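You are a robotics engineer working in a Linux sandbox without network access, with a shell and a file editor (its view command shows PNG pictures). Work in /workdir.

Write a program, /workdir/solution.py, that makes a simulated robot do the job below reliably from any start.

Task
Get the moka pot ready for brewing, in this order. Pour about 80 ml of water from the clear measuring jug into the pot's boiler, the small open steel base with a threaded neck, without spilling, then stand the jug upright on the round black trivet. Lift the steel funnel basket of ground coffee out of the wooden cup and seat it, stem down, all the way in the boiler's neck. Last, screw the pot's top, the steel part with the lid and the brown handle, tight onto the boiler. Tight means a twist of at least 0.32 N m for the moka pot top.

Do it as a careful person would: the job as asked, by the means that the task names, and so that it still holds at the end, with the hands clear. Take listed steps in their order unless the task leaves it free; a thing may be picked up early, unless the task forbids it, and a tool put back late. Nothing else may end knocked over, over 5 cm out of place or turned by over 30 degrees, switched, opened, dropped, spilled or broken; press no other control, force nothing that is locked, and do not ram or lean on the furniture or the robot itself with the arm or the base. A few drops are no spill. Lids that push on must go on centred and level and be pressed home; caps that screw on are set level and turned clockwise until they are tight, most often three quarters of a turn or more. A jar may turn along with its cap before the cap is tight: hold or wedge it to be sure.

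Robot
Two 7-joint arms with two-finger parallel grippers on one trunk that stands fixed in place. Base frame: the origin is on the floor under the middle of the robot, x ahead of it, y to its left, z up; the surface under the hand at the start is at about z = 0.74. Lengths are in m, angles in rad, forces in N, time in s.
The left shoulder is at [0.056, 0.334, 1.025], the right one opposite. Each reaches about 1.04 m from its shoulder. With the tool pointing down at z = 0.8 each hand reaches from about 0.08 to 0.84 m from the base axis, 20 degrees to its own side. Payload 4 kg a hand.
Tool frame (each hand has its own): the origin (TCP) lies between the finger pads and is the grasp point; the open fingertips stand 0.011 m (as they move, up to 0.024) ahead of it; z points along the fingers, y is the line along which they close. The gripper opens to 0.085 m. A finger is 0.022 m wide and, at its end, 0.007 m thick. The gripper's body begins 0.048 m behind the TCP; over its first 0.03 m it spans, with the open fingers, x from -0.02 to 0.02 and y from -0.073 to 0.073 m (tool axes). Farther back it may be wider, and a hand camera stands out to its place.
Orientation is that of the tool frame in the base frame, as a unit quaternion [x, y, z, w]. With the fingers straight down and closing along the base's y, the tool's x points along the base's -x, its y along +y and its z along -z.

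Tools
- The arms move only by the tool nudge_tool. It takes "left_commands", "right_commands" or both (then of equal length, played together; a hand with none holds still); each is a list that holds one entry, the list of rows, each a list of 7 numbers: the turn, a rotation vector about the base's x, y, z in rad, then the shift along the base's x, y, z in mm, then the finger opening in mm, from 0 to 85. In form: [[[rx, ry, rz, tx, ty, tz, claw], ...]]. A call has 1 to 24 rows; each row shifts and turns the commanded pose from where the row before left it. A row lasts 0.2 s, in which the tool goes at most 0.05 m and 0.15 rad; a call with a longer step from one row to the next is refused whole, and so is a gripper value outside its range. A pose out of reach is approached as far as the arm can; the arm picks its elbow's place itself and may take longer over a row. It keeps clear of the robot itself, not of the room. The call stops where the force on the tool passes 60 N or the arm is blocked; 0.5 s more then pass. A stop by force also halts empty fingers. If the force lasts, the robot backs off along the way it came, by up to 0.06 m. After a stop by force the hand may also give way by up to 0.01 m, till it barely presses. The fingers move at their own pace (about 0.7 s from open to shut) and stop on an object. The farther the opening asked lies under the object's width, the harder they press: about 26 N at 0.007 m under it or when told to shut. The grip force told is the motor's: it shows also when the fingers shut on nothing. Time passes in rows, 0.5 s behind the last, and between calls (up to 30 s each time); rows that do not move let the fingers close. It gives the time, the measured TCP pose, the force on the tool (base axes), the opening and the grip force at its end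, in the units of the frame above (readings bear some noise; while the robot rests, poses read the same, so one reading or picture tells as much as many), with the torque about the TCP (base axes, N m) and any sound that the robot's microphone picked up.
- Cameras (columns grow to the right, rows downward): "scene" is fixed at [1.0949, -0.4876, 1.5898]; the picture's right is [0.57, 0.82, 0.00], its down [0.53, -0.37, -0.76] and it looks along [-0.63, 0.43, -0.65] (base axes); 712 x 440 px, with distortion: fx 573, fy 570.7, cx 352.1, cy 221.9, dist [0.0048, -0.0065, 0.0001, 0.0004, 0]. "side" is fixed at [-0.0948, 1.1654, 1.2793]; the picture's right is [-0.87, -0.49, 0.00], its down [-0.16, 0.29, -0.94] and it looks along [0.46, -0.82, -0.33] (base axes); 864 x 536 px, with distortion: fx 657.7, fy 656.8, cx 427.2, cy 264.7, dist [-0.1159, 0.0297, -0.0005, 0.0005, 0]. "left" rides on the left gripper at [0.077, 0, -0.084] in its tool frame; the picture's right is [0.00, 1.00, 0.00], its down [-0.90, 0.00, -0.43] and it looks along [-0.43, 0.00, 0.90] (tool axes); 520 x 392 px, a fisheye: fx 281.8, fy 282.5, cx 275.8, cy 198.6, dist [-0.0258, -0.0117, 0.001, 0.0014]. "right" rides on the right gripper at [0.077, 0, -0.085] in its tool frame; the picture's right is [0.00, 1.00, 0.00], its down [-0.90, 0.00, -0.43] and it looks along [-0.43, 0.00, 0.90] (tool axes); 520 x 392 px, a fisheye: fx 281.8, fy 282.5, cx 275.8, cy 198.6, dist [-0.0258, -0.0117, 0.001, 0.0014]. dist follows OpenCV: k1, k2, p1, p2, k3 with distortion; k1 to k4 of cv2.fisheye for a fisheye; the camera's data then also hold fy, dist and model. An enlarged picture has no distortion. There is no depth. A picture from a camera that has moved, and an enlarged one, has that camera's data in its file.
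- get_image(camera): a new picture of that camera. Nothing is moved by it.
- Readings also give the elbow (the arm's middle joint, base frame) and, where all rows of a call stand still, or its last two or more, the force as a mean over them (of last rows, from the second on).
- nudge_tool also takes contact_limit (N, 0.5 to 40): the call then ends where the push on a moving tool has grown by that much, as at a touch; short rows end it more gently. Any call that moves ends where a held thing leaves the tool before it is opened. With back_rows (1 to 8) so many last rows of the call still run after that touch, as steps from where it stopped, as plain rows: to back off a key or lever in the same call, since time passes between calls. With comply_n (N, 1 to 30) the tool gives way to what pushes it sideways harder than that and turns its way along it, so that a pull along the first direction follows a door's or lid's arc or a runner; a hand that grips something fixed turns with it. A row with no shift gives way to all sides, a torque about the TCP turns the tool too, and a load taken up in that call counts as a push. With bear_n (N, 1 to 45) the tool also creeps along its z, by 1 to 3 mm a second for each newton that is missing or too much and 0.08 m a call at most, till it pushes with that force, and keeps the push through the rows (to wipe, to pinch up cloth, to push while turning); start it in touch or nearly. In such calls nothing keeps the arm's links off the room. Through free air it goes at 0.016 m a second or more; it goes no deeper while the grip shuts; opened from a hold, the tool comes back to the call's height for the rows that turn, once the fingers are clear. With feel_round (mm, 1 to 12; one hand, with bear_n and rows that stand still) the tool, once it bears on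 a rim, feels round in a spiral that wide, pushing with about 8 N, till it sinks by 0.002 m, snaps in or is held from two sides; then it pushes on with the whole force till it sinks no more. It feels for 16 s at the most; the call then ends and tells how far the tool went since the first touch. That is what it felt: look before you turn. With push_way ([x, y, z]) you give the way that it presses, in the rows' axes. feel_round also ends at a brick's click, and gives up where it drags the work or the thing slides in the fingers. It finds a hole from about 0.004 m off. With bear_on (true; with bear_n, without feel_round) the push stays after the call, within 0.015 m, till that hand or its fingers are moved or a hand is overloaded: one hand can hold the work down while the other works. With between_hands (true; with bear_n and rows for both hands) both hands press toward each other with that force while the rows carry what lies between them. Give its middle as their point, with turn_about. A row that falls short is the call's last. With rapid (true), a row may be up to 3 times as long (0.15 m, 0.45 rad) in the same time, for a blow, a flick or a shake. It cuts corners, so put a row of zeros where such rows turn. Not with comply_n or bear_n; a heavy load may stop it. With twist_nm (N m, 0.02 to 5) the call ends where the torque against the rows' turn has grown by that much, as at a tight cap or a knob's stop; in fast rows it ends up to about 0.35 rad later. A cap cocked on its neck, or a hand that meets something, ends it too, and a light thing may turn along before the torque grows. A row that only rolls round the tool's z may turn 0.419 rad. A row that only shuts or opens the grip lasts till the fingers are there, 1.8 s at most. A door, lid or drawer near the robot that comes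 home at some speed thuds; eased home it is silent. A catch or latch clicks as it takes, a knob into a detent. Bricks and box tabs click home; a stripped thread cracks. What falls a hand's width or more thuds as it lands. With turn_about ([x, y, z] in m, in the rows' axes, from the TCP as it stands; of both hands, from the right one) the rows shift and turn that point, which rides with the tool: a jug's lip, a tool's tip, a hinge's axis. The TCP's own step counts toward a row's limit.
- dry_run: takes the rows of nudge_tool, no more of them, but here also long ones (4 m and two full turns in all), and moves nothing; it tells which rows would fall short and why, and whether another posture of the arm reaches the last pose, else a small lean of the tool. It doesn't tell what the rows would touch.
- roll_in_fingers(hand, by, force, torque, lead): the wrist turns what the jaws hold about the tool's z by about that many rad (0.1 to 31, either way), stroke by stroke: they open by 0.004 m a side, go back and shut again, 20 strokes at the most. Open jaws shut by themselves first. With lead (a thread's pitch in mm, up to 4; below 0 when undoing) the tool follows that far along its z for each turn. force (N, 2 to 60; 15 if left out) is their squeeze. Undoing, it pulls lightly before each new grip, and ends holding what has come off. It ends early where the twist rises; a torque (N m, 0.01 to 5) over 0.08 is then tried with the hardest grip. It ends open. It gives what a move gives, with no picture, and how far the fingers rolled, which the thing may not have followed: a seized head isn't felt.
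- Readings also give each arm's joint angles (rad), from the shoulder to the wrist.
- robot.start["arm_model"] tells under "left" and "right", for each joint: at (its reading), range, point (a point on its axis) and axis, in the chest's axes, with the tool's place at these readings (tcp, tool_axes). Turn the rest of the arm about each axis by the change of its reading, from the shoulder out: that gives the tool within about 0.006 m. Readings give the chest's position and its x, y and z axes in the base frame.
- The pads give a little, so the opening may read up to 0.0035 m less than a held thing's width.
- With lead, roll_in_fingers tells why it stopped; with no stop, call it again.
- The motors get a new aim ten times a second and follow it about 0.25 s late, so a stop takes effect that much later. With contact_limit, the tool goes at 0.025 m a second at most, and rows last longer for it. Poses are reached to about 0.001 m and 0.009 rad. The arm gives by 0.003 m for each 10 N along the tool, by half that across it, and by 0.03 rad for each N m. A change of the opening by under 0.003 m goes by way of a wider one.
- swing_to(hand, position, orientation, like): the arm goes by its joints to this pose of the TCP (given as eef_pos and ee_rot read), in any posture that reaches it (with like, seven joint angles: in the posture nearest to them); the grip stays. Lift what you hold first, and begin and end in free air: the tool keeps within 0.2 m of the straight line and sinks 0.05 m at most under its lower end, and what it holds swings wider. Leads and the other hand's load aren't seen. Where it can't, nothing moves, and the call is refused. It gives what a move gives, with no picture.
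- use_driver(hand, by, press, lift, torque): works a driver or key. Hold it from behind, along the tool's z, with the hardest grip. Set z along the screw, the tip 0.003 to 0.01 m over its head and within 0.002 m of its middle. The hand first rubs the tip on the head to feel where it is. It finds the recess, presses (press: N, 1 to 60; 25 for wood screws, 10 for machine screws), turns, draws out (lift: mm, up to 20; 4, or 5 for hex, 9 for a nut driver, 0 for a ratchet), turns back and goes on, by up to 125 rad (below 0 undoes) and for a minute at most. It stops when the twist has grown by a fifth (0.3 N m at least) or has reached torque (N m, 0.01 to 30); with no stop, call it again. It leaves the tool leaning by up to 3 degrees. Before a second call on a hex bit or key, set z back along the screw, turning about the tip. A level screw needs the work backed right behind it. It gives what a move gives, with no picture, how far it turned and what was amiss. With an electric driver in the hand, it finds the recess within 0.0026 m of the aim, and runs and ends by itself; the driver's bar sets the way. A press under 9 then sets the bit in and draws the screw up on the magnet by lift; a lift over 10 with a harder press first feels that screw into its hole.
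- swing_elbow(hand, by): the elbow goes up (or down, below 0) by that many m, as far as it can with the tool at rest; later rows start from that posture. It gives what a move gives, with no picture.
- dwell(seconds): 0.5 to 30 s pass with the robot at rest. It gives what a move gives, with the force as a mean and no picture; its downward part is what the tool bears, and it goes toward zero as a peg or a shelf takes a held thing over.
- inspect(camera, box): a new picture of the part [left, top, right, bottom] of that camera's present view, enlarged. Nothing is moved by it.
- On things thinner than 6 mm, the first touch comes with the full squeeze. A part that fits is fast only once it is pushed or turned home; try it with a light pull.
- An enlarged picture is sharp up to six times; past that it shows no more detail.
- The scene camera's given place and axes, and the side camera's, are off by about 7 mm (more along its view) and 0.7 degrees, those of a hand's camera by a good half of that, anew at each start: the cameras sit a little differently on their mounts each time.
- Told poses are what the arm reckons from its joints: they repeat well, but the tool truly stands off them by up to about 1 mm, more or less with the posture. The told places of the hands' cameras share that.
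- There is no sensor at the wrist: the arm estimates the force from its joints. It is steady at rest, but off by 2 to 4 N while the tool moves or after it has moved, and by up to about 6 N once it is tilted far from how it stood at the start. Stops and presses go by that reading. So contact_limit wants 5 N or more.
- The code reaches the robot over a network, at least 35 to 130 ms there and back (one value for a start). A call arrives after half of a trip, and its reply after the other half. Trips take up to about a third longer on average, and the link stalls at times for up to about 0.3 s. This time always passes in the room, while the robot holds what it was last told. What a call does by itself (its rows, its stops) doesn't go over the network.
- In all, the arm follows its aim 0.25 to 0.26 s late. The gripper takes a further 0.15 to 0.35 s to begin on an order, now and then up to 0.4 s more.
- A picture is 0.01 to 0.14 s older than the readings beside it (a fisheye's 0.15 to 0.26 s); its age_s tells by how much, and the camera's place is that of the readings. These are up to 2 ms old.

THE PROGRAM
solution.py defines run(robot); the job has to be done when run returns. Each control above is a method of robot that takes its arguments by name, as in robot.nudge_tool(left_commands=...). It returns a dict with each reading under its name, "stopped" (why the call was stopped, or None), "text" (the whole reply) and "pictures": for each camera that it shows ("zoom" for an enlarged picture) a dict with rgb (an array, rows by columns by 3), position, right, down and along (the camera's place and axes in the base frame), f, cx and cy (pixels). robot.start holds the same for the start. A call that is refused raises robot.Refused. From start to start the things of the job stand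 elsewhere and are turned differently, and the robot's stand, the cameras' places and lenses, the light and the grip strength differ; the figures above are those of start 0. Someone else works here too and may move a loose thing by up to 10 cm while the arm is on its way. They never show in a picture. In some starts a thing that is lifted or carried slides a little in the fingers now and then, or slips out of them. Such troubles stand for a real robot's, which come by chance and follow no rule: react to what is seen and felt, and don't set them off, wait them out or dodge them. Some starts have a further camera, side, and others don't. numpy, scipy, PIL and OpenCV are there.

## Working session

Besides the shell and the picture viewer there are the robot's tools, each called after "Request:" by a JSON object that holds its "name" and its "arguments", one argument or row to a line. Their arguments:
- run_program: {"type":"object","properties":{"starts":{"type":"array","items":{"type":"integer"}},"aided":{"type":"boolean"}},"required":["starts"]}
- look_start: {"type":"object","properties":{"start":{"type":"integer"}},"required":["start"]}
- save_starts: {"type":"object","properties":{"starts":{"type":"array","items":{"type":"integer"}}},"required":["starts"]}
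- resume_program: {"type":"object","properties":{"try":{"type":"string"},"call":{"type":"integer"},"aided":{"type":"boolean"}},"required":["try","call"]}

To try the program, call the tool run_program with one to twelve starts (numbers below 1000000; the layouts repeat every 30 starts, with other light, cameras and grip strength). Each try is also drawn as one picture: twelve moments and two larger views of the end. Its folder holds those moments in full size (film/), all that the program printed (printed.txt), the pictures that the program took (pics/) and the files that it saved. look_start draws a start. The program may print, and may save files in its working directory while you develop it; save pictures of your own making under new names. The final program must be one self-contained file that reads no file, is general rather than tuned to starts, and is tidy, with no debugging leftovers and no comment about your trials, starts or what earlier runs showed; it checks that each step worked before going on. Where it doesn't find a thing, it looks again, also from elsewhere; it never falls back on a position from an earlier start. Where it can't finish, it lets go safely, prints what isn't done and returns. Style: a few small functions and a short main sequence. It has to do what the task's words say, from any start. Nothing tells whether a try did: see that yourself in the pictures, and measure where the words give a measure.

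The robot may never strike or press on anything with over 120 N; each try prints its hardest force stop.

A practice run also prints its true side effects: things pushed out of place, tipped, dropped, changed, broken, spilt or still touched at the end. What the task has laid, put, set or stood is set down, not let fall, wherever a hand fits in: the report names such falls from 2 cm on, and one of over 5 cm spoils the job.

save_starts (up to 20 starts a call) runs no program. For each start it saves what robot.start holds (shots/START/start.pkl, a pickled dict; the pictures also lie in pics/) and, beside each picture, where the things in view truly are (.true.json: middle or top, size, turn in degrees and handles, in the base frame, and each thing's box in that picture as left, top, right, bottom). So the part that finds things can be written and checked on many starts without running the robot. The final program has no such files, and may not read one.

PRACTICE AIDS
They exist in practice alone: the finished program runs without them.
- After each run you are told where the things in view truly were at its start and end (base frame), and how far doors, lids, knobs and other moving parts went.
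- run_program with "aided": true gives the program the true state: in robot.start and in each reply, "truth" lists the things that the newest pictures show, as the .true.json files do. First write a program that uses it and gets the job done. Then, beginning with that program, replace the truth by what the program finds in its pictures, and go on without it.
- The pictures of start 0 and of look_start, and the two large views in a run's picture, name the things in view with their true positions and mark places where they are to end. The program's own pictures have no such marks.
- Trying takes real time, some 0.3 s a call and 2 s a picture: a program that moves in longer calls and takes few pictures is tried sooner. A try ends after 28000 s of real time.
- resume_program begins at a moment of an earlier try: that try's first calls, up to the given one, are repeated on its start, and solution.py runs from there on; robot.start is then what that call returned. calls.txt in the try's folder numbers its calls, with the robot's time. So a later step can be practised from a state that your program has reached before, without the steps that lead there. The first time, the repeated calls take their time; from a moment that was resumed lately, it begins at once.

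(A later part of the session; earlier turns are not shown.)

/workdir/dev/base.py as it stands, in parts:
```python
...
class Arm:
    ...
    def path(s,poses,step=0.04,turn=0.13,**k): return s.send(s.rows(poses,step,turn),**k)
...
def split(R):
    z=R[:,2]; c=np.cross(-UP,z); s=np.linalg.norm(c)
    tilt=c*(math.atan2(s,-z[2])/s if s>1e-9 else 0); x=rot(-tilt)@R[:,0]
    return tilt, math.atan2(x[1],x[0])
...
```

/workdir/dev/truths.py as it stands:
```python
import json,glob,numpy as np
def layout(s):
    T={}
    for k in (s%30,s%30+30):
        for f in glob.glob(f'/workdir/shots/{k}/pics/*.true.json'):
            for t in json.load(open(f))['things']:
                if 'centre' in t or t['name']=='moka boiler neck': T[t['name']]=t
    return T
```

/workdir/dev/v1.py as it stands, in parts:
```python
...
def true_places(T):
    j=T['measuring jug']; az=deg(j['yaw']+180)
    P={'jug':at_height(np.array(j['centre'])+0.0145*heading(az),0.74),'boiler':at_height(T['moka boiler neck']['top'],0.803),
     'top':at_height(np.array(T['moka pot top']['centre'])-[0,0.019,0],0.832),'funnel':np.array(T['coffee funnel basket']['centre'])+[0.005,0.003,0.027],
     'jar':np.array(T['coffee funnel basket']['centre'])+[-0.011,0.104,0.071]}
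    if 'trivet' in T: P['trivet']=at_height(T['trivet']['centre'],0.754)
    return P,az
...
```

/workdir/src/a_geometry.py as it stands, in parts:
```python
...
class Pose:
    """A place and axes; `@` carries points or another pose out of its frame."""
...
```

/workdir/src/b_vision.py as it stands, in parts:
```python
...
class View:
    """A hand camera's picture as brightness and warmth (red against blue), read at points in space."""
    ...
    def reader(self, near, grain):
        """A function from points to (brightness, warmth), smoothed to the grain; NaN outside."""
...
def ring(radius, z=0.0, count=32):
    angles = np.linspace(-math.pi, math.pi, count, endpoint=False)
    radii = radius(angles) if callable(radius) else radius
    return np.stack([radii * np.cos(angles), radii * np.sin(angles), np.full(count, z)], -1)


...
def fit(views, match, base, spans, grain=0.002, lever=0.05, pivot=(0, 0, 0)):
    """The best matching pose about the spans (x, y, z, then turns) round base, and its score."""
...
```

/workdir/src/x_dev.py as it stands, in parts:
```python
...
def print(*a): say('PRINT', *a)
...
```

```bash
cd /workdir && cat src/e_jug.py src/f_pot.py src/x_dev.py
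```

```text
# ---------------------------------------------------------------- handling

def shut_on(arm, name, width):
    arm.grip(0)
    check_grip(arm, name, width)


def check_grip(arm, name, width):
    if abs(arm.width - width) > 0.006:
        raise Setback(f"the {name} is not in the fingers")


def let_go(arm, opening, *retreat):
    arm.grip(opening)
    arm.move(*retreat, step=0.015)


# ---------------------------------------------------------------- the jug

LIP, TOE = np.array([0.0725, 0, JUG_HEIGHT]), np.array([0.0525, 0, 0])
HANDLE_WIDTH = 0.0216
FROM_BEHIND = Pose([-0.096, 0, 0.108], pointing(0, deg(75)))        # the tool in the jug's frame
FROM_ABOVE = [Pose([-0.089, 0, 0.125], pointing(0, deg(-15))), Pose([-0.089, 0, 0.125], pointing(math.pi, deg(15)))]
JUG_BALLS = np.array([[0, 0, 0.05, 0.058], [0, 0, 0.11, 0.061], [0.055, 0, 0.135, 0.02],
                      [-0.088, 0, 0.05, 0.014], [-0.088, 0, 0.125, 0.014]])
CARRY_TILT = deg(30)    # tipped forward, the jug's weight twists the pinch on its handle less
JUG_CRUISE, JUG_PACE = 1.04, dict(step=0.022, turn=0.07)
WANTED_ML, ML_PER_RADIAN, BOILER_FLOOR = 80.0, 1100.0, 0.003


def rocked(jug, tilt):
    """The upright jug, tipped forward over the front of its foot."""
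    return Pose.putting(TOE, jug @ TOE, jug.R @ tipped(0, tilt))


def pick_burden(bench, jug):
    """The cost of taking the jug from behind, or of leaving it, where it stands so."""
    hand = [jug @ (FROM_BEHIND + [-0.06, 0, 0]), jug @ FROM_BEHIND, rocked(jug, CARRY_TILT) @ FROM_BEHIND]
    pillars = bench.pillars("jug")
    return bench.right.burden(hand, pillars) + crowding([jug, rocked(jug, CARRY_TILT)], JUG_BALLS, pillars)


def plan_turn(bench, jug):
    """The tool poses that slide the jug round by its handle till it can be taken from behind."""
    arm, pillars, facing, plans = bench.right, bench.pillars("jug"), bearing(jug.R[:, 0]), []
    goals = [(azimuth, shift) for azimuth in np.radians(np.arange(20, 130, 10))
             for shift in [np.zeros(3)] + [0.05 * heading(way) for way in np.arange(8) * math.pi / 4]]
    costs = [pick_burden(bench, Pose(jug.p + shift, tipped(azimuth))) + 6 * norm(shift) for azimuth, shift in goals]
    for index in np.argsort(costs)[:12]:
        azimuth, shift = goals[index]
        short = wrap(azimuth - facing)
        for angle in (short, short - math.copysign(math.tau, short)):
            jugs = [Pose(jug.p + shift * min(1, 2 * u), tipped(facing + angle * u)) for u in np.linspace(0, 1, 17)]
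            for hold in FROM_ABOVE:
                hand = [pose @ hold for pose in jugs]
                if np.abs(np.diff([arm.roll_at(pose) for pose in hand])).max() < 1:
                    plans.append((costs[index] + arm.burden(hand, pillars) + 0.1 * abs(angle)
                                  + crowding(jugs[2:], JUG_BALLS, pillars), hand))
    return min(plans, key=lambda plan: plan[0])[1]


def turn_jug(bench):
    arm = bench.right
    arm.opening = 50.0

    def lookout(jug):
        hand = plan_turn(bench, jug)[0]
        return min((viewpoint(jug @ [0, 0, JUG_HEIGHT], 0.27, pointing(lean_and_twist(hand)[1], deg(lean)))
                    for lean in (5, 15, 25)), key=lambda pose: arm.burden([pose]))
    hand = plan_turn(bench, bench.close_in(arm, "jug", lookout))
    arm.fly(hand[0] + UP * 0.06, floor=0.97)
    arm.go(hand[0], step=0.005, contact_limit=12)
    shut_on(arm, "jug", HANDLE_WIDTH)
    hold = bench.places["jug"].inverse() @ arm.pose
    arm.move(*hand, step=0.012, turn=0.1)
    jug = arm.pose @ hold.inverse()
    bench.places["jug"] = Pose(at_height(jug.p, TABLE), tipped(bearing(jug.R[:, 0])))
    let_go(arm, 50, arm.pose + UP * 0.07)


def jug_in_hand(arm, hold):
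    """Where the tool now is in the jug's frame, by the hand's camera; the old hold unless that has changed."""
    check_grip(arm, "jug", HANDLE_WIDTH)
    jug = arm.pose @ hold.inverse()
    view = arm.look(jug @ [-0.01, 0, JUG_HEIGHT], 0.085)
    seen, score = fit([view], match_rim_from_behind, jug, [0.008, 0.002, 0.012, 0, 0.3, 0], 0.002, 0.15, hold.p)
    if score < 0.2:
        raise Setback("cannot make out the jug in the hand")
    moved = norm(seen @ LIP - jug @ LIP) > 0.003 or apart(seen, jug) > 0.005
    return seen.inverse() @ arm.pose if moved else hold


def take_jug(bench):
    arm = bench.right
    for _ in range(3):
        if pick_burden(bench, bench.places["jug"]) > 0.8:
            turn_jug(bench)
        arm.opening = 50.0
        jug = bench.close_in(arm, "jug", lambda jug: jug @ Pose([-0.1, 0, 0.24], pointing(0, deg(55))))
        if pick_burden(bench, jug) < 1.5:
            break
    arm.go(jug @ (FROM_BEHIND + [-0.05, 0, 0.08]), jug @ (FROM_BEHIND + [-0.04, 0, 0]), step=0.025)
    arm.go(jug @ FROM_BEHIND, step=0.005, contact_limit=12)
    shut_on(arm, "jug", HANDLE_WIDTH)
    arm.go(*[(rocked(jug, CARRY_TILT * u) + UP * 0.015 * u) @ FROM_BEHIND for u in np.linspace(0, 1, 7)],
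           step=0.01, turn=0.05)
    return jug_in_hand(arm, FROM_BEHIND)


def pouring(neck, azimuth, tilt):
    """The jug with its lip over the boiler's mouth and its foot clear of the table."""
    R = tipped(azimuth, tilt)
    lip = at_height(neck - 0.006 * heading(azimuth), max(neck[2] + 0.02, TABLE + 0.03 + (R @ (LIP - TOE))[2]))
    return Pose.putting(LIP, lip, R)


def plan_pour(bench):
    """Which way the spout is to face, and from where the left hand is to watch the boiler fill."""
    neck, pillars = bench.places["boiler"].p, bench.pillars("jug", "boiler")

    def pour_cost(azimuth):
        jugs = [pouring(neck, azimuth, deg(tilt)) for tilt in (30, 50, 70)]
        return (bench.right.burden([jug @ FROM_BEHIND for jug in jugs], pillars) + crowding(jugs, JUG_BALLS, pillars)
                + (azimuth - deg(90)) ** 2)
    azimuth = min(np.radians(np.arange(40, 150, 5)), key=pour_cost)
    watches = [(turn, viewpoint(neck, distance, pointing(azimuth + math.pi + turn, deg(38) + DROOP)))
               for turn in np.radians(np.arange(-70, 71, 10)) for distance in (0.3, 0.38)]
    return azimuth, min(watches, key=lambda watch: bench.left.burden([watch[1]], pillars) + 0.3 * watch[0] ** 2)[1]


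def millilitres(bench, neck):
    """The water in the boiler as the left camera sees it, or None if the boiler is not at its place."""
    view = bench.left.look(neck, 0.045)
    seen, score = fit([view], match_neck, Pose(neck), [0.004, 0.004, 0, 0, 0, 0], 0.001)
    if score < 0.35 or norm(seen.p - neck) > 0.006:
        return None
    return max(0.0, water_depth(view, seen.p) - BOILER_FLOOR) * math.pi * WATER_RADIUS ** 2 * 1e6


def bring_jug(bench, hold):
    """Carry the jug to the boiler, the left hand watching; returns the spout's way, the hold and the left's neck."""
    left, right = bench.left, bench.right
    for _ in range(4):
        neck = bench.places["boiler"].p
        azimuth, watch = plan_pour(bench)
        left.fly(watch)
        above = pouring(neck, azimuth, CARRY_TILT) + (0.04 * UP - 0.08 * heading(azimuth))
        right.fly(above @ hold, floor=JUG_CRUISE, **JUG_PACE)
        hold = jug_in_hand(right, hold)
        if bench.refind(left, "boiler") < 0.015:
            watched = bench.places["boiler"].p
            bench.refind(right, "boiler")
            return azimuth, hold, watched
        left.fly(LEFT_AT_REST, floor=1.15)
    raise Setback("the boiler keeps moving")


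def pour(bench, hold):
    """Tip the jug little by little till the boiler holds the wanted water; returns the hold."""
    arm = bench.right
    azimuth, hold, watched = bring_jug(bench, hold)
    neck = bench.places["boiler"].p

    def tip(*tilts, **pace):
        arm.move(*[pouring(neck, azimuth, tilt) @ hold for tilt in tilts], **pace)
    tip(CARRY_TILT, deg(36), deg(42), step=0.012, turn=0.04)
    tilt, before = deg(46), 0.0
    while True:
        hold = jug_in_hand(arm, hold)
        tip(tilt, step=0.005, turn=0.02)
        water = millilitres(bench, watched)
        while water is not None and water > max(before, 12) + 2 and water < WANTED_ML - 3:
            arm.call("dwell", seconds=0.5)
            before, water = water, millilitres(bench, watched)
        if water is None or water >= WANTED_ML - 3 or water < before - 10 or tilt > deg(80):
            break
        before = water
        tilt += np.clip(0.5 * (WANTED_ML - water) / ML_PER_RADIAN, deg(0.3), deg(1.5))
    tip(tilt - deg(8), step=0.01, turn=0.05)
    tip(*np.linspace(tilt - deg(8), CARRY_TILT, 5), step=0.012, turn=0.05)
    water = millilitres(bench, watched)
    print("water in the boiler:", water)
    return hold


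def plan_stand(bench, trivet):
    """How the jug is to stand on the trivet: within the arm's reach, and clear of the work at the boiler."""
    neck = bench.places["boiler"].p
    away = heading(bearing(trivet.p - neck))
    jugs = [Pose(trivet.p + away * shift, tipped(azimuth))
            for azimuth in np.radians(np.arange(-20, 160, 5)) for shift in (0, 0.012)]
    return min(jugs, key=lambda jug: pick_burden(bench, jug) + 10 * norm(jug.p - trivet.p)
               + crowding([jug], JUG_BALLS, [[*neck[:2], 1.0, 0.08]]))


def set_jug_down(arm, hold, jug):
    """Set the front of the foot down first, rock the jug upright, and leave it backward."""
    arm.fly((rocked(jug, CARRY_TILT) + UP * 0.03) @ hold, floor=JUG_CRUISE, **JUG_PACE)
    hold = jug_in_hand(arm, hold)
    arm.move(*[(rocked(jug, CARRY_TILT * u) + UP * 0.004 * u) @ hold for u in np.linspace(1, 0, 7)],
             step=0.005, turn=0.04, contact_limit=20)
    back = arm.pose + -0.05 * jug.R[:, 0]
    let_go(arm, 50, back, back + UP * 0.08)


def stand_jug(bench, hold):
    left, right = bench.left, bench.right
    left.fly(LEFT_AT_REST, floor=1.15)
    bench.refind(left, "trivet")
    for _ in range(4):
        jug = plan_stand(bench, bench.places["trivet"])
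        right.fly((rocked(jug, CARRY_TILT) + (0.12 * UP - 0.1 * jug.R[:, 0])) @ hold, floor=JUG_CRUISE, **JUG_PACE)
        hold = jug_in_hand(right, hold)
        if bench.refind(left, "trivet") < 0.01:
            break
    set_jug_down(right, hold, jug)
    bench.places["jug"], bench.kinds["jug"] = jug, KINDS["jug"]._replace(height=jug.p[2])
    right.move(jug @ Pose([-0.11, 0, 0.24], pointing(0, deg(58))))
    if bench.refind(right, "jug") > 0.025:
        raise Setback("the jug does not stand in the middle of the trivet")


# ---------------------------------------------------------------- the funnel

FLANGE_WIDTH = 2 * FLANGE_RADII[1]
FLANGE_IN_TOOL = np.array([-0.005, 0, 0.0155])


def funnel_grasp(bench, funnel):
    """A slanting pinch on the flange's edge, with both fingertips above the cup."""
    pillars = bench.pillars("funnel")
    grasps = [Pose.putting(FLANGE_IN_TOOL, funnel.p, funnel.R @ pointing(azimuth, deg(lean)))
              for azimuth in np.radians(np.arange(-180, 180, 6)) for lean in (45, 57, 69)]
    return min(grasps, key=lambda grasp: bench.right.burden([grasp, grasp + UP * 0.07], pillars)
               + (grasp.R[2, 1] / 0.08) ** 2 + (grasp.R[2, 2] + 0.7) ** 2)


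def funnel_in_hand(arm, funnel):
    """The funnel's pose in the tool frame, seen anew."""
    check_grip(arm, "funnel", FLANGE_WIDTH)
    view = arm.look(arm.pose @ funnel.p, 0.045)
    pose, _ = fit([view], match_funnel, arm.pose @ funnel, [0.008, 0.008, 0.008, 0, 0, 0])
    pose, score = settle_funnel(view, pose)
    if score < 0.5:
        raise Setback("cannot make out the funnel in the hand")
    return arm.pose.inverse() @ pose


def levelled(held, place, azimuth):
    """The tool pose, camera side toward the azimuth, that has the held thing upright at the place."""
    facing = bearing(held.R[0] + held.R[2])
    return Pose(place, tipped(azimuth - facing)) @ held.inverse()


def seat_funnel(bench):
    arm = bench.right
    arm.opening = 66.0
    funnel = bench.close_in(arm, "funnel", lambda funnel: (lambda grasp: grasp + (0.07 * UP - 0.04 * grasp.R[:, 2]))(
        funnel_grasp(bench, funnel)))
    grasp = funnel_grasp(bench, funnel)
    arm.go(grasp + UP * 0.02, step=0.02)
    arm.go(grasp, step=0.004, contact_limit=12)
    shut_on(arm, "funnel", FLANGE_WIDTH)
    held = funnel_in_hand(arm, arm.pose.inverse() @ funnel)
    arm.go(arm.pose + funnel.R[:, 2] * 0.02, arm.pose + (funnel.R[:, 2] * 0.02 + UP * 0.05), step=0.01)
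    held = funnel_in_hand(arm, held)

    def azimuth_at(neck):
        return min(np.radians(np.arange(-180, 180, 10)), key=lambda azimuth: arm.burden(
            [levelled(held, neck.p + UP * lift, azimuth) for lift in (0.005, 0.1)], bench.pillars("boiler", "funnel"))
            + 0.05 * abs(wrap(azimuth - bearing(grasp.R[:, 2]))))
    neck = bench.close_in(arm, "boiler", lambda neck: levelled(
        held, neck.p + UP * 0.1 - 0.07 * heading(azimuth_at(neck)), azimuth_at(neck)), step=0.025, turn=0.08)
    azimuth = azimuth_at(neck)
    held = funnel_in_hand(arm, held)
    arm.go(levelled(held, neck.p + UP * 0.075, azimuth), levelled(held, neck.p + UP * 0.035, azimuth), step=0.012)
    held = funnel_in_hand(arm, held)
    arm.move(levelled(held, neck.p + UP * 0.03, azimuth))
    arm.move(levelled(held, neck.p + UP * 0.008, azimuth), step=0.003, contact_limit=10)
    print("flange above neck", arm.pose @ held.p - neck.p)
    let_go(arm, 66, arm.pose + UP * 0.07)
    view = arm.look(neck.p, 0.05)
    seen, score = settle_funnel(view, fit([view], match_funnel, neck, [0.01, 0.01, 0.01, 0, 0, 0])[0])
    print("seated", seen.p - neck.p, seen.R[:, 2], score)
    bench.places["boiler"], bench.kinds["boiler"] = Pose(at_height(seen.p, neck.p[2] + 0.001)), KINDS["funnel"]._replace(
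        height=neck.p[2] + 0.001, settle=None)


# ---------------------------------------------------------------- the top

TOP_WIDTH = 2 * LID_RADIUS
PINCH_DEPTH, STROKE, PRESS, TIGHT = 0.01, 2.6, 42.0, 0.38


def take_top(bench, wish):
    """Pinch the top across its lid, clear of the handle and the spout, with the last joint near the wish."""
    arm = bench.right
    arm.opening = 85.0

    def grasp(top):
        grasps = [top @ Pose(-PINCH_DEPTH * UP, pointing(azimuth)) for azimuth in (0, math.pi)]
        return min(grasps, key=lambda pose: abs(arm.roll_at(pose) - wish) + 5 * (abs(arm.roll_at(pose)) > 2.85))
    def lookout(top):
        return min((Pose(top.p + UP * 0.12, R) for R in (grasp(top).R, spin(-deg(15) * heading(arm.plane(grasp(top)) + math.pi / 2)) @ grasp(top).R)),
                   key=lambda pose: arm.burden([pose]))
    top = bench.close_in(arm, "top", lookout, floor=0.97)
    arm.go(grasp(top) + UP * 0.035, step=0.02)
    arm.go(grasp(top), step=0.004, contact_limit=12)
    shut_on(arm, "top", TOP_WIDTH)
    return arm.pose.inverse() @ top


def screw_top(bench):
    arm = bench.right
    held = take_top(bench, 2.0)
    arm.go(arm.pose + UP * 0.03, step=0.008)
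    check_grip(arm, "top", TOP_WIDTH)
    arm.look(arm.pose @ held.p, 0.06)

    def over(neck, lift):
        place = neck.p + UP * (LID_HEIGHT + lift)
        return Pose(place - PINCH_DEPTH * UP, pointing(arm.plane(Pose(place, pointing(0))) + STROKE))
    neck = bench.close_in(arm, "boiler", lambda neck: (lambda pose: pose + -0.08 * pose.R[:, 0])(over(neck, 0.03)), step=0.025, turn=0.12)
    check_grip(arm, "top", TOP_WIDTH)
    arm.go(over(neck, 0.03), over(neck, 0.008), step=0.012)
    arm.look(arm.pose @ held.p, 0.06)
    arm.move(over(neck, -0.006), step=0.002, contact_limit=10)
    print("touch", arm.pose.p - neck.p)
    arm.send([np.zeros(6)] * 3, bear_n=10)
    print("seat", arm.pose.p - neck.p)
    turned, twists = 0.0, []
    for _ in range(4):
        while arm.roll > -STROKE + 0.2 and not (len(twists) > 2 and np.mean(twists[-3:]) > TIGHT):
            arm.send([[0, 0, -0.1, 0, 0, 0]] * 4, bear_n=PRESS if turned > 1.5 else 15)
            turned += 0.4
            twists.append(arm.torque[2])
            print("twist", round(turned, 1), arm.pose.p - neck.p, arm.force, arm.torque[2], arm.roll)
        top = Pose(at_height(arm.pose.p, neck.p[2] + 0.079), tipped(bearing((arm.pose @ held).R[:, 0])))
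        bench.places["top"], bench.kinds["top"] = top, KINDS["top"]._replace(height=top.p[2])
        let_go(arm, 85, arm.pose + UP * 0.06)
        if np.mean(twists[-3:]) > TIGHT:
            return
        held = take_top(bench, 2.0)


def run(robot):
    bench = Bench(robot)
    bench.survey("jug", "boiler", "trivet", "funnel", "top")
    bench.scan(bench.left, bench.left.look(), "jar", bench.places["funnel"].p, [0.16, 0.16])
    bench.left.fly(LEFT_AT_REST)
    bench.true_up_camera(bench.right)
    stand_jug(bench, pour(bench, take_jug(bench)))
    seat_funnel(bench)
    screw_top(bench)
    bench.right.fly(RIGHT_AT_REST)


# ---------------------------------------------------------------- dev helpers
import pickle, sys, builtins, traceback
np.set_printoptions(precision=4, suppress=True, linewidth=200)
LAST, DATA, LOG = {}, [], open('log.txt', 'w')
def say(*a): builtins.print(f"[{LAST.get('n')}]", *a, file=LOG, flush=True)
def print(*a): say('PRINT', *a)
def mm(v): return np.round(np.asarray(v) * 1000, 1)
def true_jug():
    t = LAST['measuring jug']; c = np.array(t['centre']); az = deg(t['yaw'] + 180)
    return Pose.putting([-0.0145, 0, 0.0725], c, tipped(az, deg(t['tilt'])))
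def true_place(name):
    try:
        if name == 'jug': return true_jug().p
        if name == 'boiler': return at_height(LAST['moka boiler neck']['top'], 0.803)
        if name == 'trivet': return at_height(LAST['trivet']['centre'], 0.754)
        if name == 'top': t = LAST['moka pot top']; return np.array(t['centre']) + 0.019 * heading(deg(t['yaw'])) + UP * 0.045
        if name == 'funnel': return np.array(LAST['coffee funnel basket']['centre']) + [0.005, 0.003, 0.027]
        if name == 'jar': return at_height(LAST['jar lid']['centre'], 0.871)
    except KeyError: return np.full(3, np.nan)
_call = Arm.call
def _logged(self, tool, **a):
    o = _call(self, tool, **a); LAST['n'] = LAST.get('n', 0) + 1
    for t in o.get('truth', []):
        if 'centre' in t or t['name'] == 'moka boiler neck':
            old = LAST.get(t['name'])
            if old and 'centre' in t and self.opening > 0 and norm(np.subtract(old['centre'], t['centre'])) > 0.008 and LAST['bench'].right.opening > 0: say('MOVED', t['name'], old['centre'], old.get('yaw'), t['centre'], t.get('yaw'), t.get('tilt'))
            LAST[t['name']] = t
    if o.get('stopped'): say('  ! STOPPED', self.side, tool, o['stopped'][:110])
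    extra = [l for l in o['text'].split('\n') if not l.startswith(('left', 'right', 'chest', 'clock', 'stops so', 'stopped'))]
    if extra and tool not in ('inspect', 'get_image'): say('  >', str(extra)[:200])
    if tool in ('inspect', 'get_image'):
        st = [f.name for f in traceback.extract_stack()[:-2] if f.name not in ('_w', '_logged', '<listcomp>')][-3:]
        pic = dict(list(o['pictures'].values())[0]); pic['rgb'] = cv2.imencode('.png', pic['rgb'])[1]
        DATA.append(dict(n=LAST['n'], tag=st, side=self.side, tool=(self.pose.p, self.pose.R), mount=(self.mount.p, self.mount.R), picture=pic, truth={k: v for k, v in LAST.items() if k not in ('n', 'bench')}))
    return o
Arm.call = _logged
def spy(owner, name, after):
    f = owner[name] if isinstance(owner, dict) else getattr(owner, name)
    def _w(*a, **k):
        r = f(*a, **k)
        try: after(r, *a)
        except Exception as e: say('spy failed', name, repr(e))
        return r
    owner.__setitem__(name, _w) if isinstance(owner, dict) else setattr(owner, name, _w)
G = globals()
spy(G, 'fit', lambda r, *a: LAST.__setitem__('score', (LAST.get('score', [])[-2:] + [round(float(r[1]), 2)])))
spy(Bench, '__init__', lambda r, b, *a: LAST.__setitem__('bench', b))
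spy(Bench, 'confirm', lambda r, b, arm, name, place: say('confirm', arm.side[0], name, r, LAST.pop('score', None), 'err', mm((b.places[name].p if r else place) - true_place(name)), round(math.degrees(bearing(b.places[name].R[:, 0]))) if r else '', np.round((b.places[name].p if r else place)[:2], 3)))
spy(G, 'true_mount', lambda r, *a: say('mount', mm(r[0].p), Rotation.from_matrix(r[0].R).as_rotvec(degrees=True).round(2), mm(r[1])))
def _jug(r, arm, old):
    j = arm.pose @ r.inverse(); d = r @ FROM_BEHIND.inverse()
    say('jug in hand', 'same' if r is old else 'NEW', LAST.pop('score', [0])[-1], 'sag', round(-Rotation.from_matrix(d.R).as_rotvec(degrees=True)[1], 1), mm(r.p - FROM_BEHIND.p), 'tilt', round(math.degrees(math.acos(j.R[2, 2])), 1), *(('true', LAST['measuring jug']['tilt'], 'lip err', mm(j @ LIP - true_jug() @ LIP)) if 'measuring jug' in LAST else ()))
spy(G, 'jug_in_hand', _jug)
spy(G, 'millilitres', lambda r, *a: say('  ml', r and round(r, 1), LAST.pop('score', [0])[-1]))
def _funnel(r, arm, old):
    f = arm.pose @ r; t = LAST.get('coffee funnel basket')
    say('funnel in hand', LAST.pop('score', [0])[-1], mm(r.p), r.R[:, 2].round(3), 'tilt', round(math.degrees(math.acos(f.R[2, 2])), 1), *(('true', t['tilt'], 'err', mm(f @ [0, 0, -0.029] - t['centre'])) if t else ()))
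spy(G, 'funnel_in_hand', _funnel)
spy(Arm, 'fly', lambda r, arm, goal: say('fly', arm.side[0], goal.p.round(3), 'strain', round(arm.strain(goal), 2), 'roll', round(arm.roll_at(goal), 2), round(arm.roll, 2)))
_run = run
def run(robot):
    try: _run(robot)
    except Exception:
        say(traceback.format_exc()); builtins.print('CRASH', traceback.format_exc()[-300:])
    finally: pickle.dump(DATA, open('data.pkl', 'wb'))
```

```bash
cd /workdir && ls -d runs/* | tail -3; cat $(ls -d runs/* | tail -1)/log.txt; ls $(ls -d runs/* | tail -1); cat dev/v1.py | head -60; cat dev/mont.py
```

```text
runs/015_start5
runs/015_start7
runs/016_start4
[2] fly r [ 0.29  -0.28   1.193] strain 0.71 roll -0.43 0.02
[4] confirm r jug True [0.65, 0.81, 0.84] err [-0.4  5.9 -1. ] -9 [ 0.392 -0.142]
[5] confirm r boiler True [0.71] err [-0.9  6.9 -0. ] 0 [0.317 0.083]
[6] confirm r trivet False [0.43] err [ 259. -292.    0.]  [0.576 0.112]
[7] confirm r trivet False [0.39] err [ 339. -500.    0.]  [ 0.656 -0.096]
[8] confirm r trivet False [0.4] err [ 295. -376.    0.]  [0.612 0.028]
[9] confirm r funnel True [0.59, 0.65] err [-429.1  -42.5    1. ] 0 [0.318 0.064]
[10] confirm r top True [0.83, 0.76] err [-0.9  4.2 -0. ] 97 [ 0.529 -0.146]
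[12] fly l [0.29  0.26  1.193] strain 0.72 roll 0.56 0.89
[14] confirm l trivet True [0.57] err [3.2 2.5 0. ] 0 [0.32  0.406]
[16] confirm l jar False [0.57] err [-561.1 -271.5    0. ]  [ 0.17  -0.064]
[17] confirm l jar False [0.53] err [-569.1  -67.5    0. ]  [0.162 0.14 ]
[18] confirm l jar False [0.51] err [-553.1 -151.5    0. ]  [0.178 0.056]
[20] Traceback (most recent call last):
  File "solution.py", line 976, in run
    try: _run(robot)
         ~~~~^^^^^^^
  File "solution.py", line 907, in run
    bench.left.fly(LEFT_AT_REST)
    ~~~~~~~~~~~~~~^^^^^^^^^^^^^^
  File "solution.py", line 954, in _w
    r = f(*a, **k)
  File "solution.py", line 350, in fly
    self.go(*between, goal, **pace)
    ~~~~~~~^^^^^^^^^^^^^^^^^^^^^^^^
  File "solution.py", line 336, in go
    raise Setback(f"the {self.side} hand did not get where it should ({stopped or 'out of reach'})")
<run_path>.Setback: the left hand did not get where it should (out of reach)

calls.txt
data.pkl
film
film.png
log.txt
pics
printed.txt
solution.py
import sys,pickle,time,glob; sys.path.insert(0,'dev')
exec(open('src/a_geometry.py').read()+open('src/b_vision.py').read())
np.set_printoptions(precision=4,suppress=True,linewidth=200)
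from truths import layout
def true_places(T):
    j=T['measuring jug']; az=deg(j['yaw']+180)
    P={'jug':at_height(np.array(j['centre'])+0.0145*heading(az),0.74),'boiler':at_height(T['moka boiler neck']['top'],0.803),
     'top':at_height(np.array(T['moka pot top']['centre'])-[0,0.019,0],0.832),'funnel':np.array(T['coffee funnel basket']['centre'])+[0.005,0.003,0.027],
     'jar':np.array(T['coffee funnel basket']['centre'])+[-0.011,0.104,0.071]}
    if 'trivet' in T: P['trivet']=at_height(T['trivet']['centre'],0.754)
    return P,az
M={'jug':(match_jug,0.74),'boiler':(match_boiler,0.803),'top':(match_top,0.832),'funnel':(match_funnel,0.827),'trivet':(match_trivet,0.754),'jar':(match_jar,0.871)}
def peaks(view,match,z,n=3):
    base=Pose([0.58,0,z]); off=lattice([90,170,0,0,0,0],[0.004]*6)
    s=rate([view],match,base,off,0.003); out=[]
    for _ in range(n):
        k=s.argmax(); out.append((base.p+off[k,:3],s[k])); s[norm(off-off[k],axis=1)<0.04]=-1
    return out
if __name__=='__main__':
  for f in sorted(glob.glob('runs/015_*/data.pkl')):
    D=pickle.load(open(f,'rb')); s=int(f.split('start')[1].split('/')[0]); P,az=true_places({**layout(s),**D[-1]['truth']})
    for d in D[:2]:
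        v=View(d['picture'],Pose(*d['tool'])); t=time.time(); line=f'{s} {d["side"][0]} '
        for k,(m,z) in M.items():
            pk=peaks(v,m,z)
            line+=f'{k}:'+' '.join(('*' if k in P and norm(p-P[k])<0.02 else '')+f'{sc:.2f}' for p,sc in pk)+' | '
        print(line,round(time.time()-t,1))
import sys, cv2, numpy as np
def mont(files, cols, out, w=None):
    ims=[cv2.imread(f) for f in files]
    if w: ims=[cv2.resize(i,(w,int(i.shape[0]*w/i.shape[1])),interpolation=cv2.INTER_AREA if w<i.shape[1] else cv2.INTER_CUBIC) for i in ims]
    H=max(i.shape[0] for i in ims); W=max(i.shape[1] for i in ims)
    rows=(len(ims)+cols-1)//cols
    M=np.zeros((rows*H,cols*W,3),np.uint8)
    for k,i in enumerate(ims):
        M[k//cols*H:k//cols*H+i.shape[0],k%cols*W:k%cols*W+i.shape[1]]=i
    cv2.imwrite(out,M)
if __name__=='__main__':
    mont(sys.argv[4:],int(sys.argv[2]),sys.argv[1],int(sys.argv[3]) or None)
```

View /workdir/start0/pics/000_scene.png

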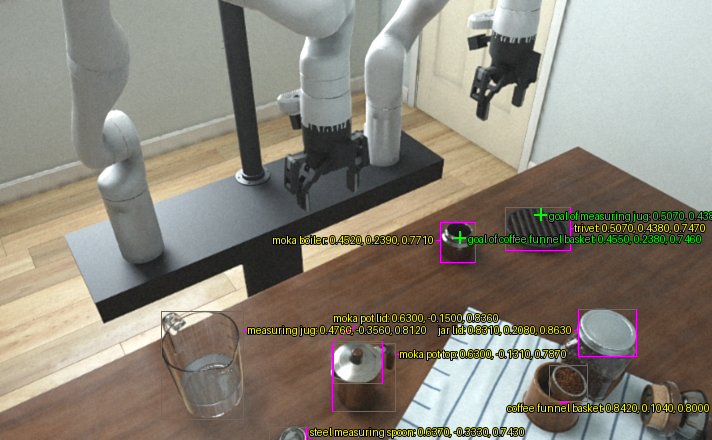

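```bash
cd /workdir && cat > dev/show.py <<'EOF'
"""show.py RUNGLOB COLS WIDTH [filter: tag substring or n1-n2]  -> /tmp/m.png"""
import sys, glob, pickle, cv2, numpy as np
def load(run):
    D = pickle.load(open(run + '/data.pkl', 'rb'))
    for d in D:
        r = d['picture']['rgb']
        if r.ndim < 3: d['picture']['rgb'] = cv2.imdecode(r, 1)
    return D
def montage(ims, cols, w, out='/tmp/m.png'):
    H = max(int(i.shape[0] * w / i.shape[1]) for i, _ in ims); H = min(H, w)
    rows = (len(ims) + cols - 1) // cols
    M = np.zeros((rows * H, cols * w, 3), np.uint8)
    for k, (i, label) in enumerate(ims):
        s = min(w / i.shape[1], H / i.shape[0])
        i = cv2.resize(i[..., ::-1], None, fx=s, fy=s, interpolation=cv2.INTER_AREA if s < 1 else cv2.INTER_CUBIC)[:H, :w].copy()
        cv2.putText(i, label, (3, 13), 0, 0.42, (0, 255, 255), 1)
        M[k // cols * H:k // cols * H + i.shape[0], k % cols * w:k % cols * w + i.shape[1]] = i
    cv2.imwrite(out, M)
if __name__ == '__main__':
    ims = []
    for run in sorted(glob.glob('runs/' + sys.argv[1] + '*')):
        for d in load(run):
            keep = len(sys.argv) < 5
            for f in sys.argv[4:]:
                if f[0].isdigit():
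                    a, b = (f.split('-') * 2)[:2]; keep |= int(a) <= d['n'] <= int(b)
                else: keep |= f in '/'.join(d['tag'])
            if keep: ims.append((d['picture']['rgb'], f"{run.split('start')[1]}:{d['n']} {d['side'][0]} {d['tag'][-2]}"))
    print(len(ims)); montage(ims, int(sys.argv[2]), int(sys.argv[3]))
EOF
python dev/show.py 016 4 400; cat runs/016_start4/calls.txt | tail -5
```

```text
14
16 18.4 s inspect
17 18.4 s inspect
18 18.6 s inspect
19 23.1 s nudge_tool
20 23.9 s nudge_tool
```

View /tmp/m.png

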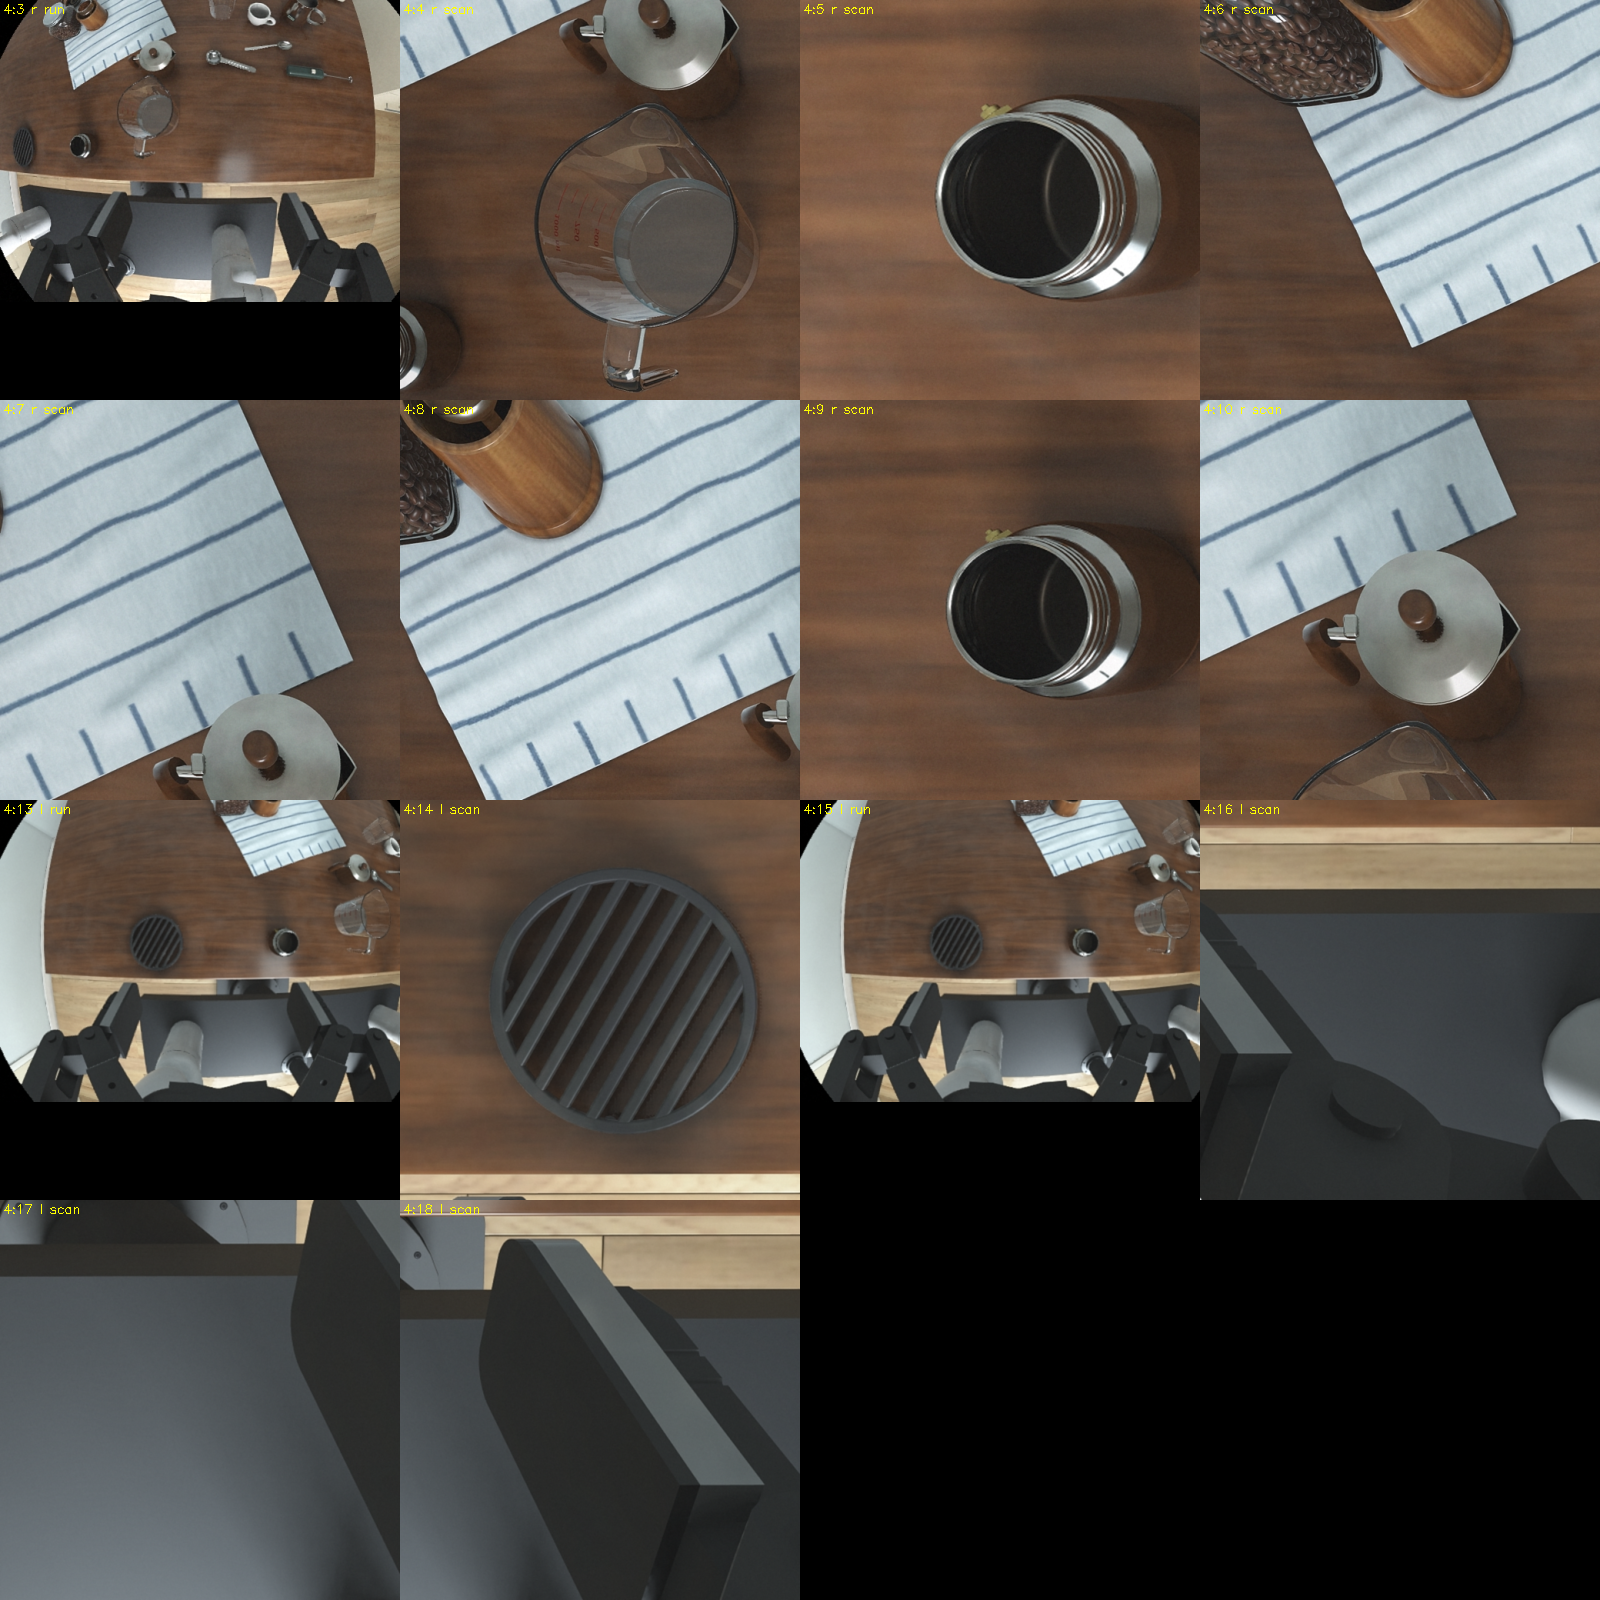

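```bash
cd /workdir && cat > dev/v4.py <<'EOF'
import sys,pickle,time,glob; sys.path.insert(0,'dev')
from v1 import *
from show import load
for f in sorted(glob.glob('runs/015_*')):
    D=load(f); s=int(f.split('start')[1]); P,az=true_places({**layout(s),**D[-1]['truth']})
    for i,d in enumerate(D):
        v=View(d['picture'],Pose(*d['tool']))
        tag=d['tag']
        if 'funnel' in str(tag):
            p,sc=fit([v],match_funnel,Pose(P['funnel']),[.02,.02,0,0,0,0]); p,sc=fit([v],match_funnel,p,[0.002, 0.002, 0.002, 0.25, 0.25, 0], 0.001, 0.02)
            r=v.reader(p.p,0.002)
            print(s,tag,round(sc,2),'grounds',np.nanpercentile(r(p@ring(0.014))[:,0],[10,50,90],axis=1).T.ravel().round(2),'flange',np.nanmedian(r(p@ring(0.026))[:,0],axis=1).round(2))
        if i in (2,3):
            p,sc=fit([v],match_neck,Pose(P['boiler']),[.02,.02,0,0,0,0]); r=v.reader(p.p,0.002)
            print(s,tag,round(sc,2),'inside',np.nanpercentile(r(p@ring(0.014))[:,0],[10,50,90],axis=1).T.ravel().round(2),'flange',np.nanmedian(r(p@ring(0.027))[:,0],axis=1).round(2))
print([d['tag'] for d in D])
EOF
python dev/v4.py
```

```text
1 funnel 0.82 grounds [3.67 4.05 4.26 0.15 0.22 0.25] flange [ 4.99 -0.  ]
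1 funnel 0.0 inside [nan nan nan nan nan nan] flange [nan nan]
1 top 0.0 inside [nan nan nan nan nan nan] flange [nan nan]
1 funnel 0.88 grounds [3.86 4.08 4.31 0.13 0.17 0.22] flange [ 5.16 -0.01]
1 funnel 0.74 grounds [3.86 4.18 4.31 0.17 0.23 0.24] flange [ 5.02 -0.01]
2 trivet 0.02 inside [nan nan nan nan nan nan] flange [4.73 0.15]
2 funnel 0.84 grounds [3.74 4.05 4.41 0.17 0.22 0.25] flange [ 5.09 -0.02]
2 funnel 0.0 inside [nan nan nan nan nan nan] flange [nan nan]
2 funnel 0.88 grounds [3.61 3.81 4.07 0.14 0.19 0.23] flange [ 4.95 -0.  ]
2 funnel 0.74 grounds [3.78 4.   4.14 0.2  0.24 0.25] flange [ 4.92 -0.  ]
4 trivet 0.0 inside [nan nan nan nan nan nan] flange [nan nan]
4 funnel 0.86 grounds [3.68 4.09 4.37 0.17 0.24 0.25] flange [ 5.14 -0.01]
4 funnel 0.0 inside [nan nan nan nan nan nan] flange [nan nan]
4 funnel 0.88 grounds [3.6  3.83 4.1  0.14 0.19 0.24] flange [4.97 0.01]
4 funnel 0.77 grounds [3.67 3.97 4.15 0.17 0.24 0.26] flange [4.88 0.01]
5 funnel 0.86 grounds [3.59 4.02 4.34 0.15 0.23 0.26] flange [ 5.14 -0.01]
5 funnel 0.0 inside [nan nan nan nan nan nan] flange [nan nan]
5 top 0.0 inside [nan nan nan nan nan nan] flange [nan nan]
5 funnel 0.89 grounds [3.68 3.89 4.22 0.16 0.2  0.25] flange [ 5.1  -0.01]
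5 funnel 0.76 grounds [3.91 4.26 4.43 0.19 0.25 0.25] flange [ 5.16 -0.01]
7 funnel 0.85 grounds [3.52 3.94 4.14 0.12 0.19 0.21] flange [ 4.96 -0.04]
7 funnel 0.0 inside [nan nan nan nan nan nan] flange [nan nan]
7 top 0.0 inside [nan nan nan nan nan nan] flange [nan nan]
7 funnel 0.89 grounds [3.81 3.98 4.25 0.13 0.17 0.21] flange [ 5.12 -0.03]
7 funnel 0.74 grounds [3.94 4.2  4.34 0.17 0.22 0.23] flange [ 5.08 -0.03]
['survey', 'survey', 'funnel', 'top', 'jug', 'boiler', 'jug', 'cal', 'cal', 'cal', 'cal', 'cal', 'cal', 'top', 'funnel', 'funnel']
numpy/lib/_nanfunctions_impl.py:1617: RuntimeWarning: All-NaN slice encountered
  return fnb._ureduce(a,
/workdir/dev/v4.py:15: RuntimeWarning: All-NaN slice encountered
  print(s,tag,round(sc,2),'inside',np.nanpercentile(r(p@ring(0.014))[:,0],[10,50,90],axis=1).T.ravel().round(2),'flange',np.nanmedian(r(p@ring(0.027))[:,0],axis=1).round(2))
```

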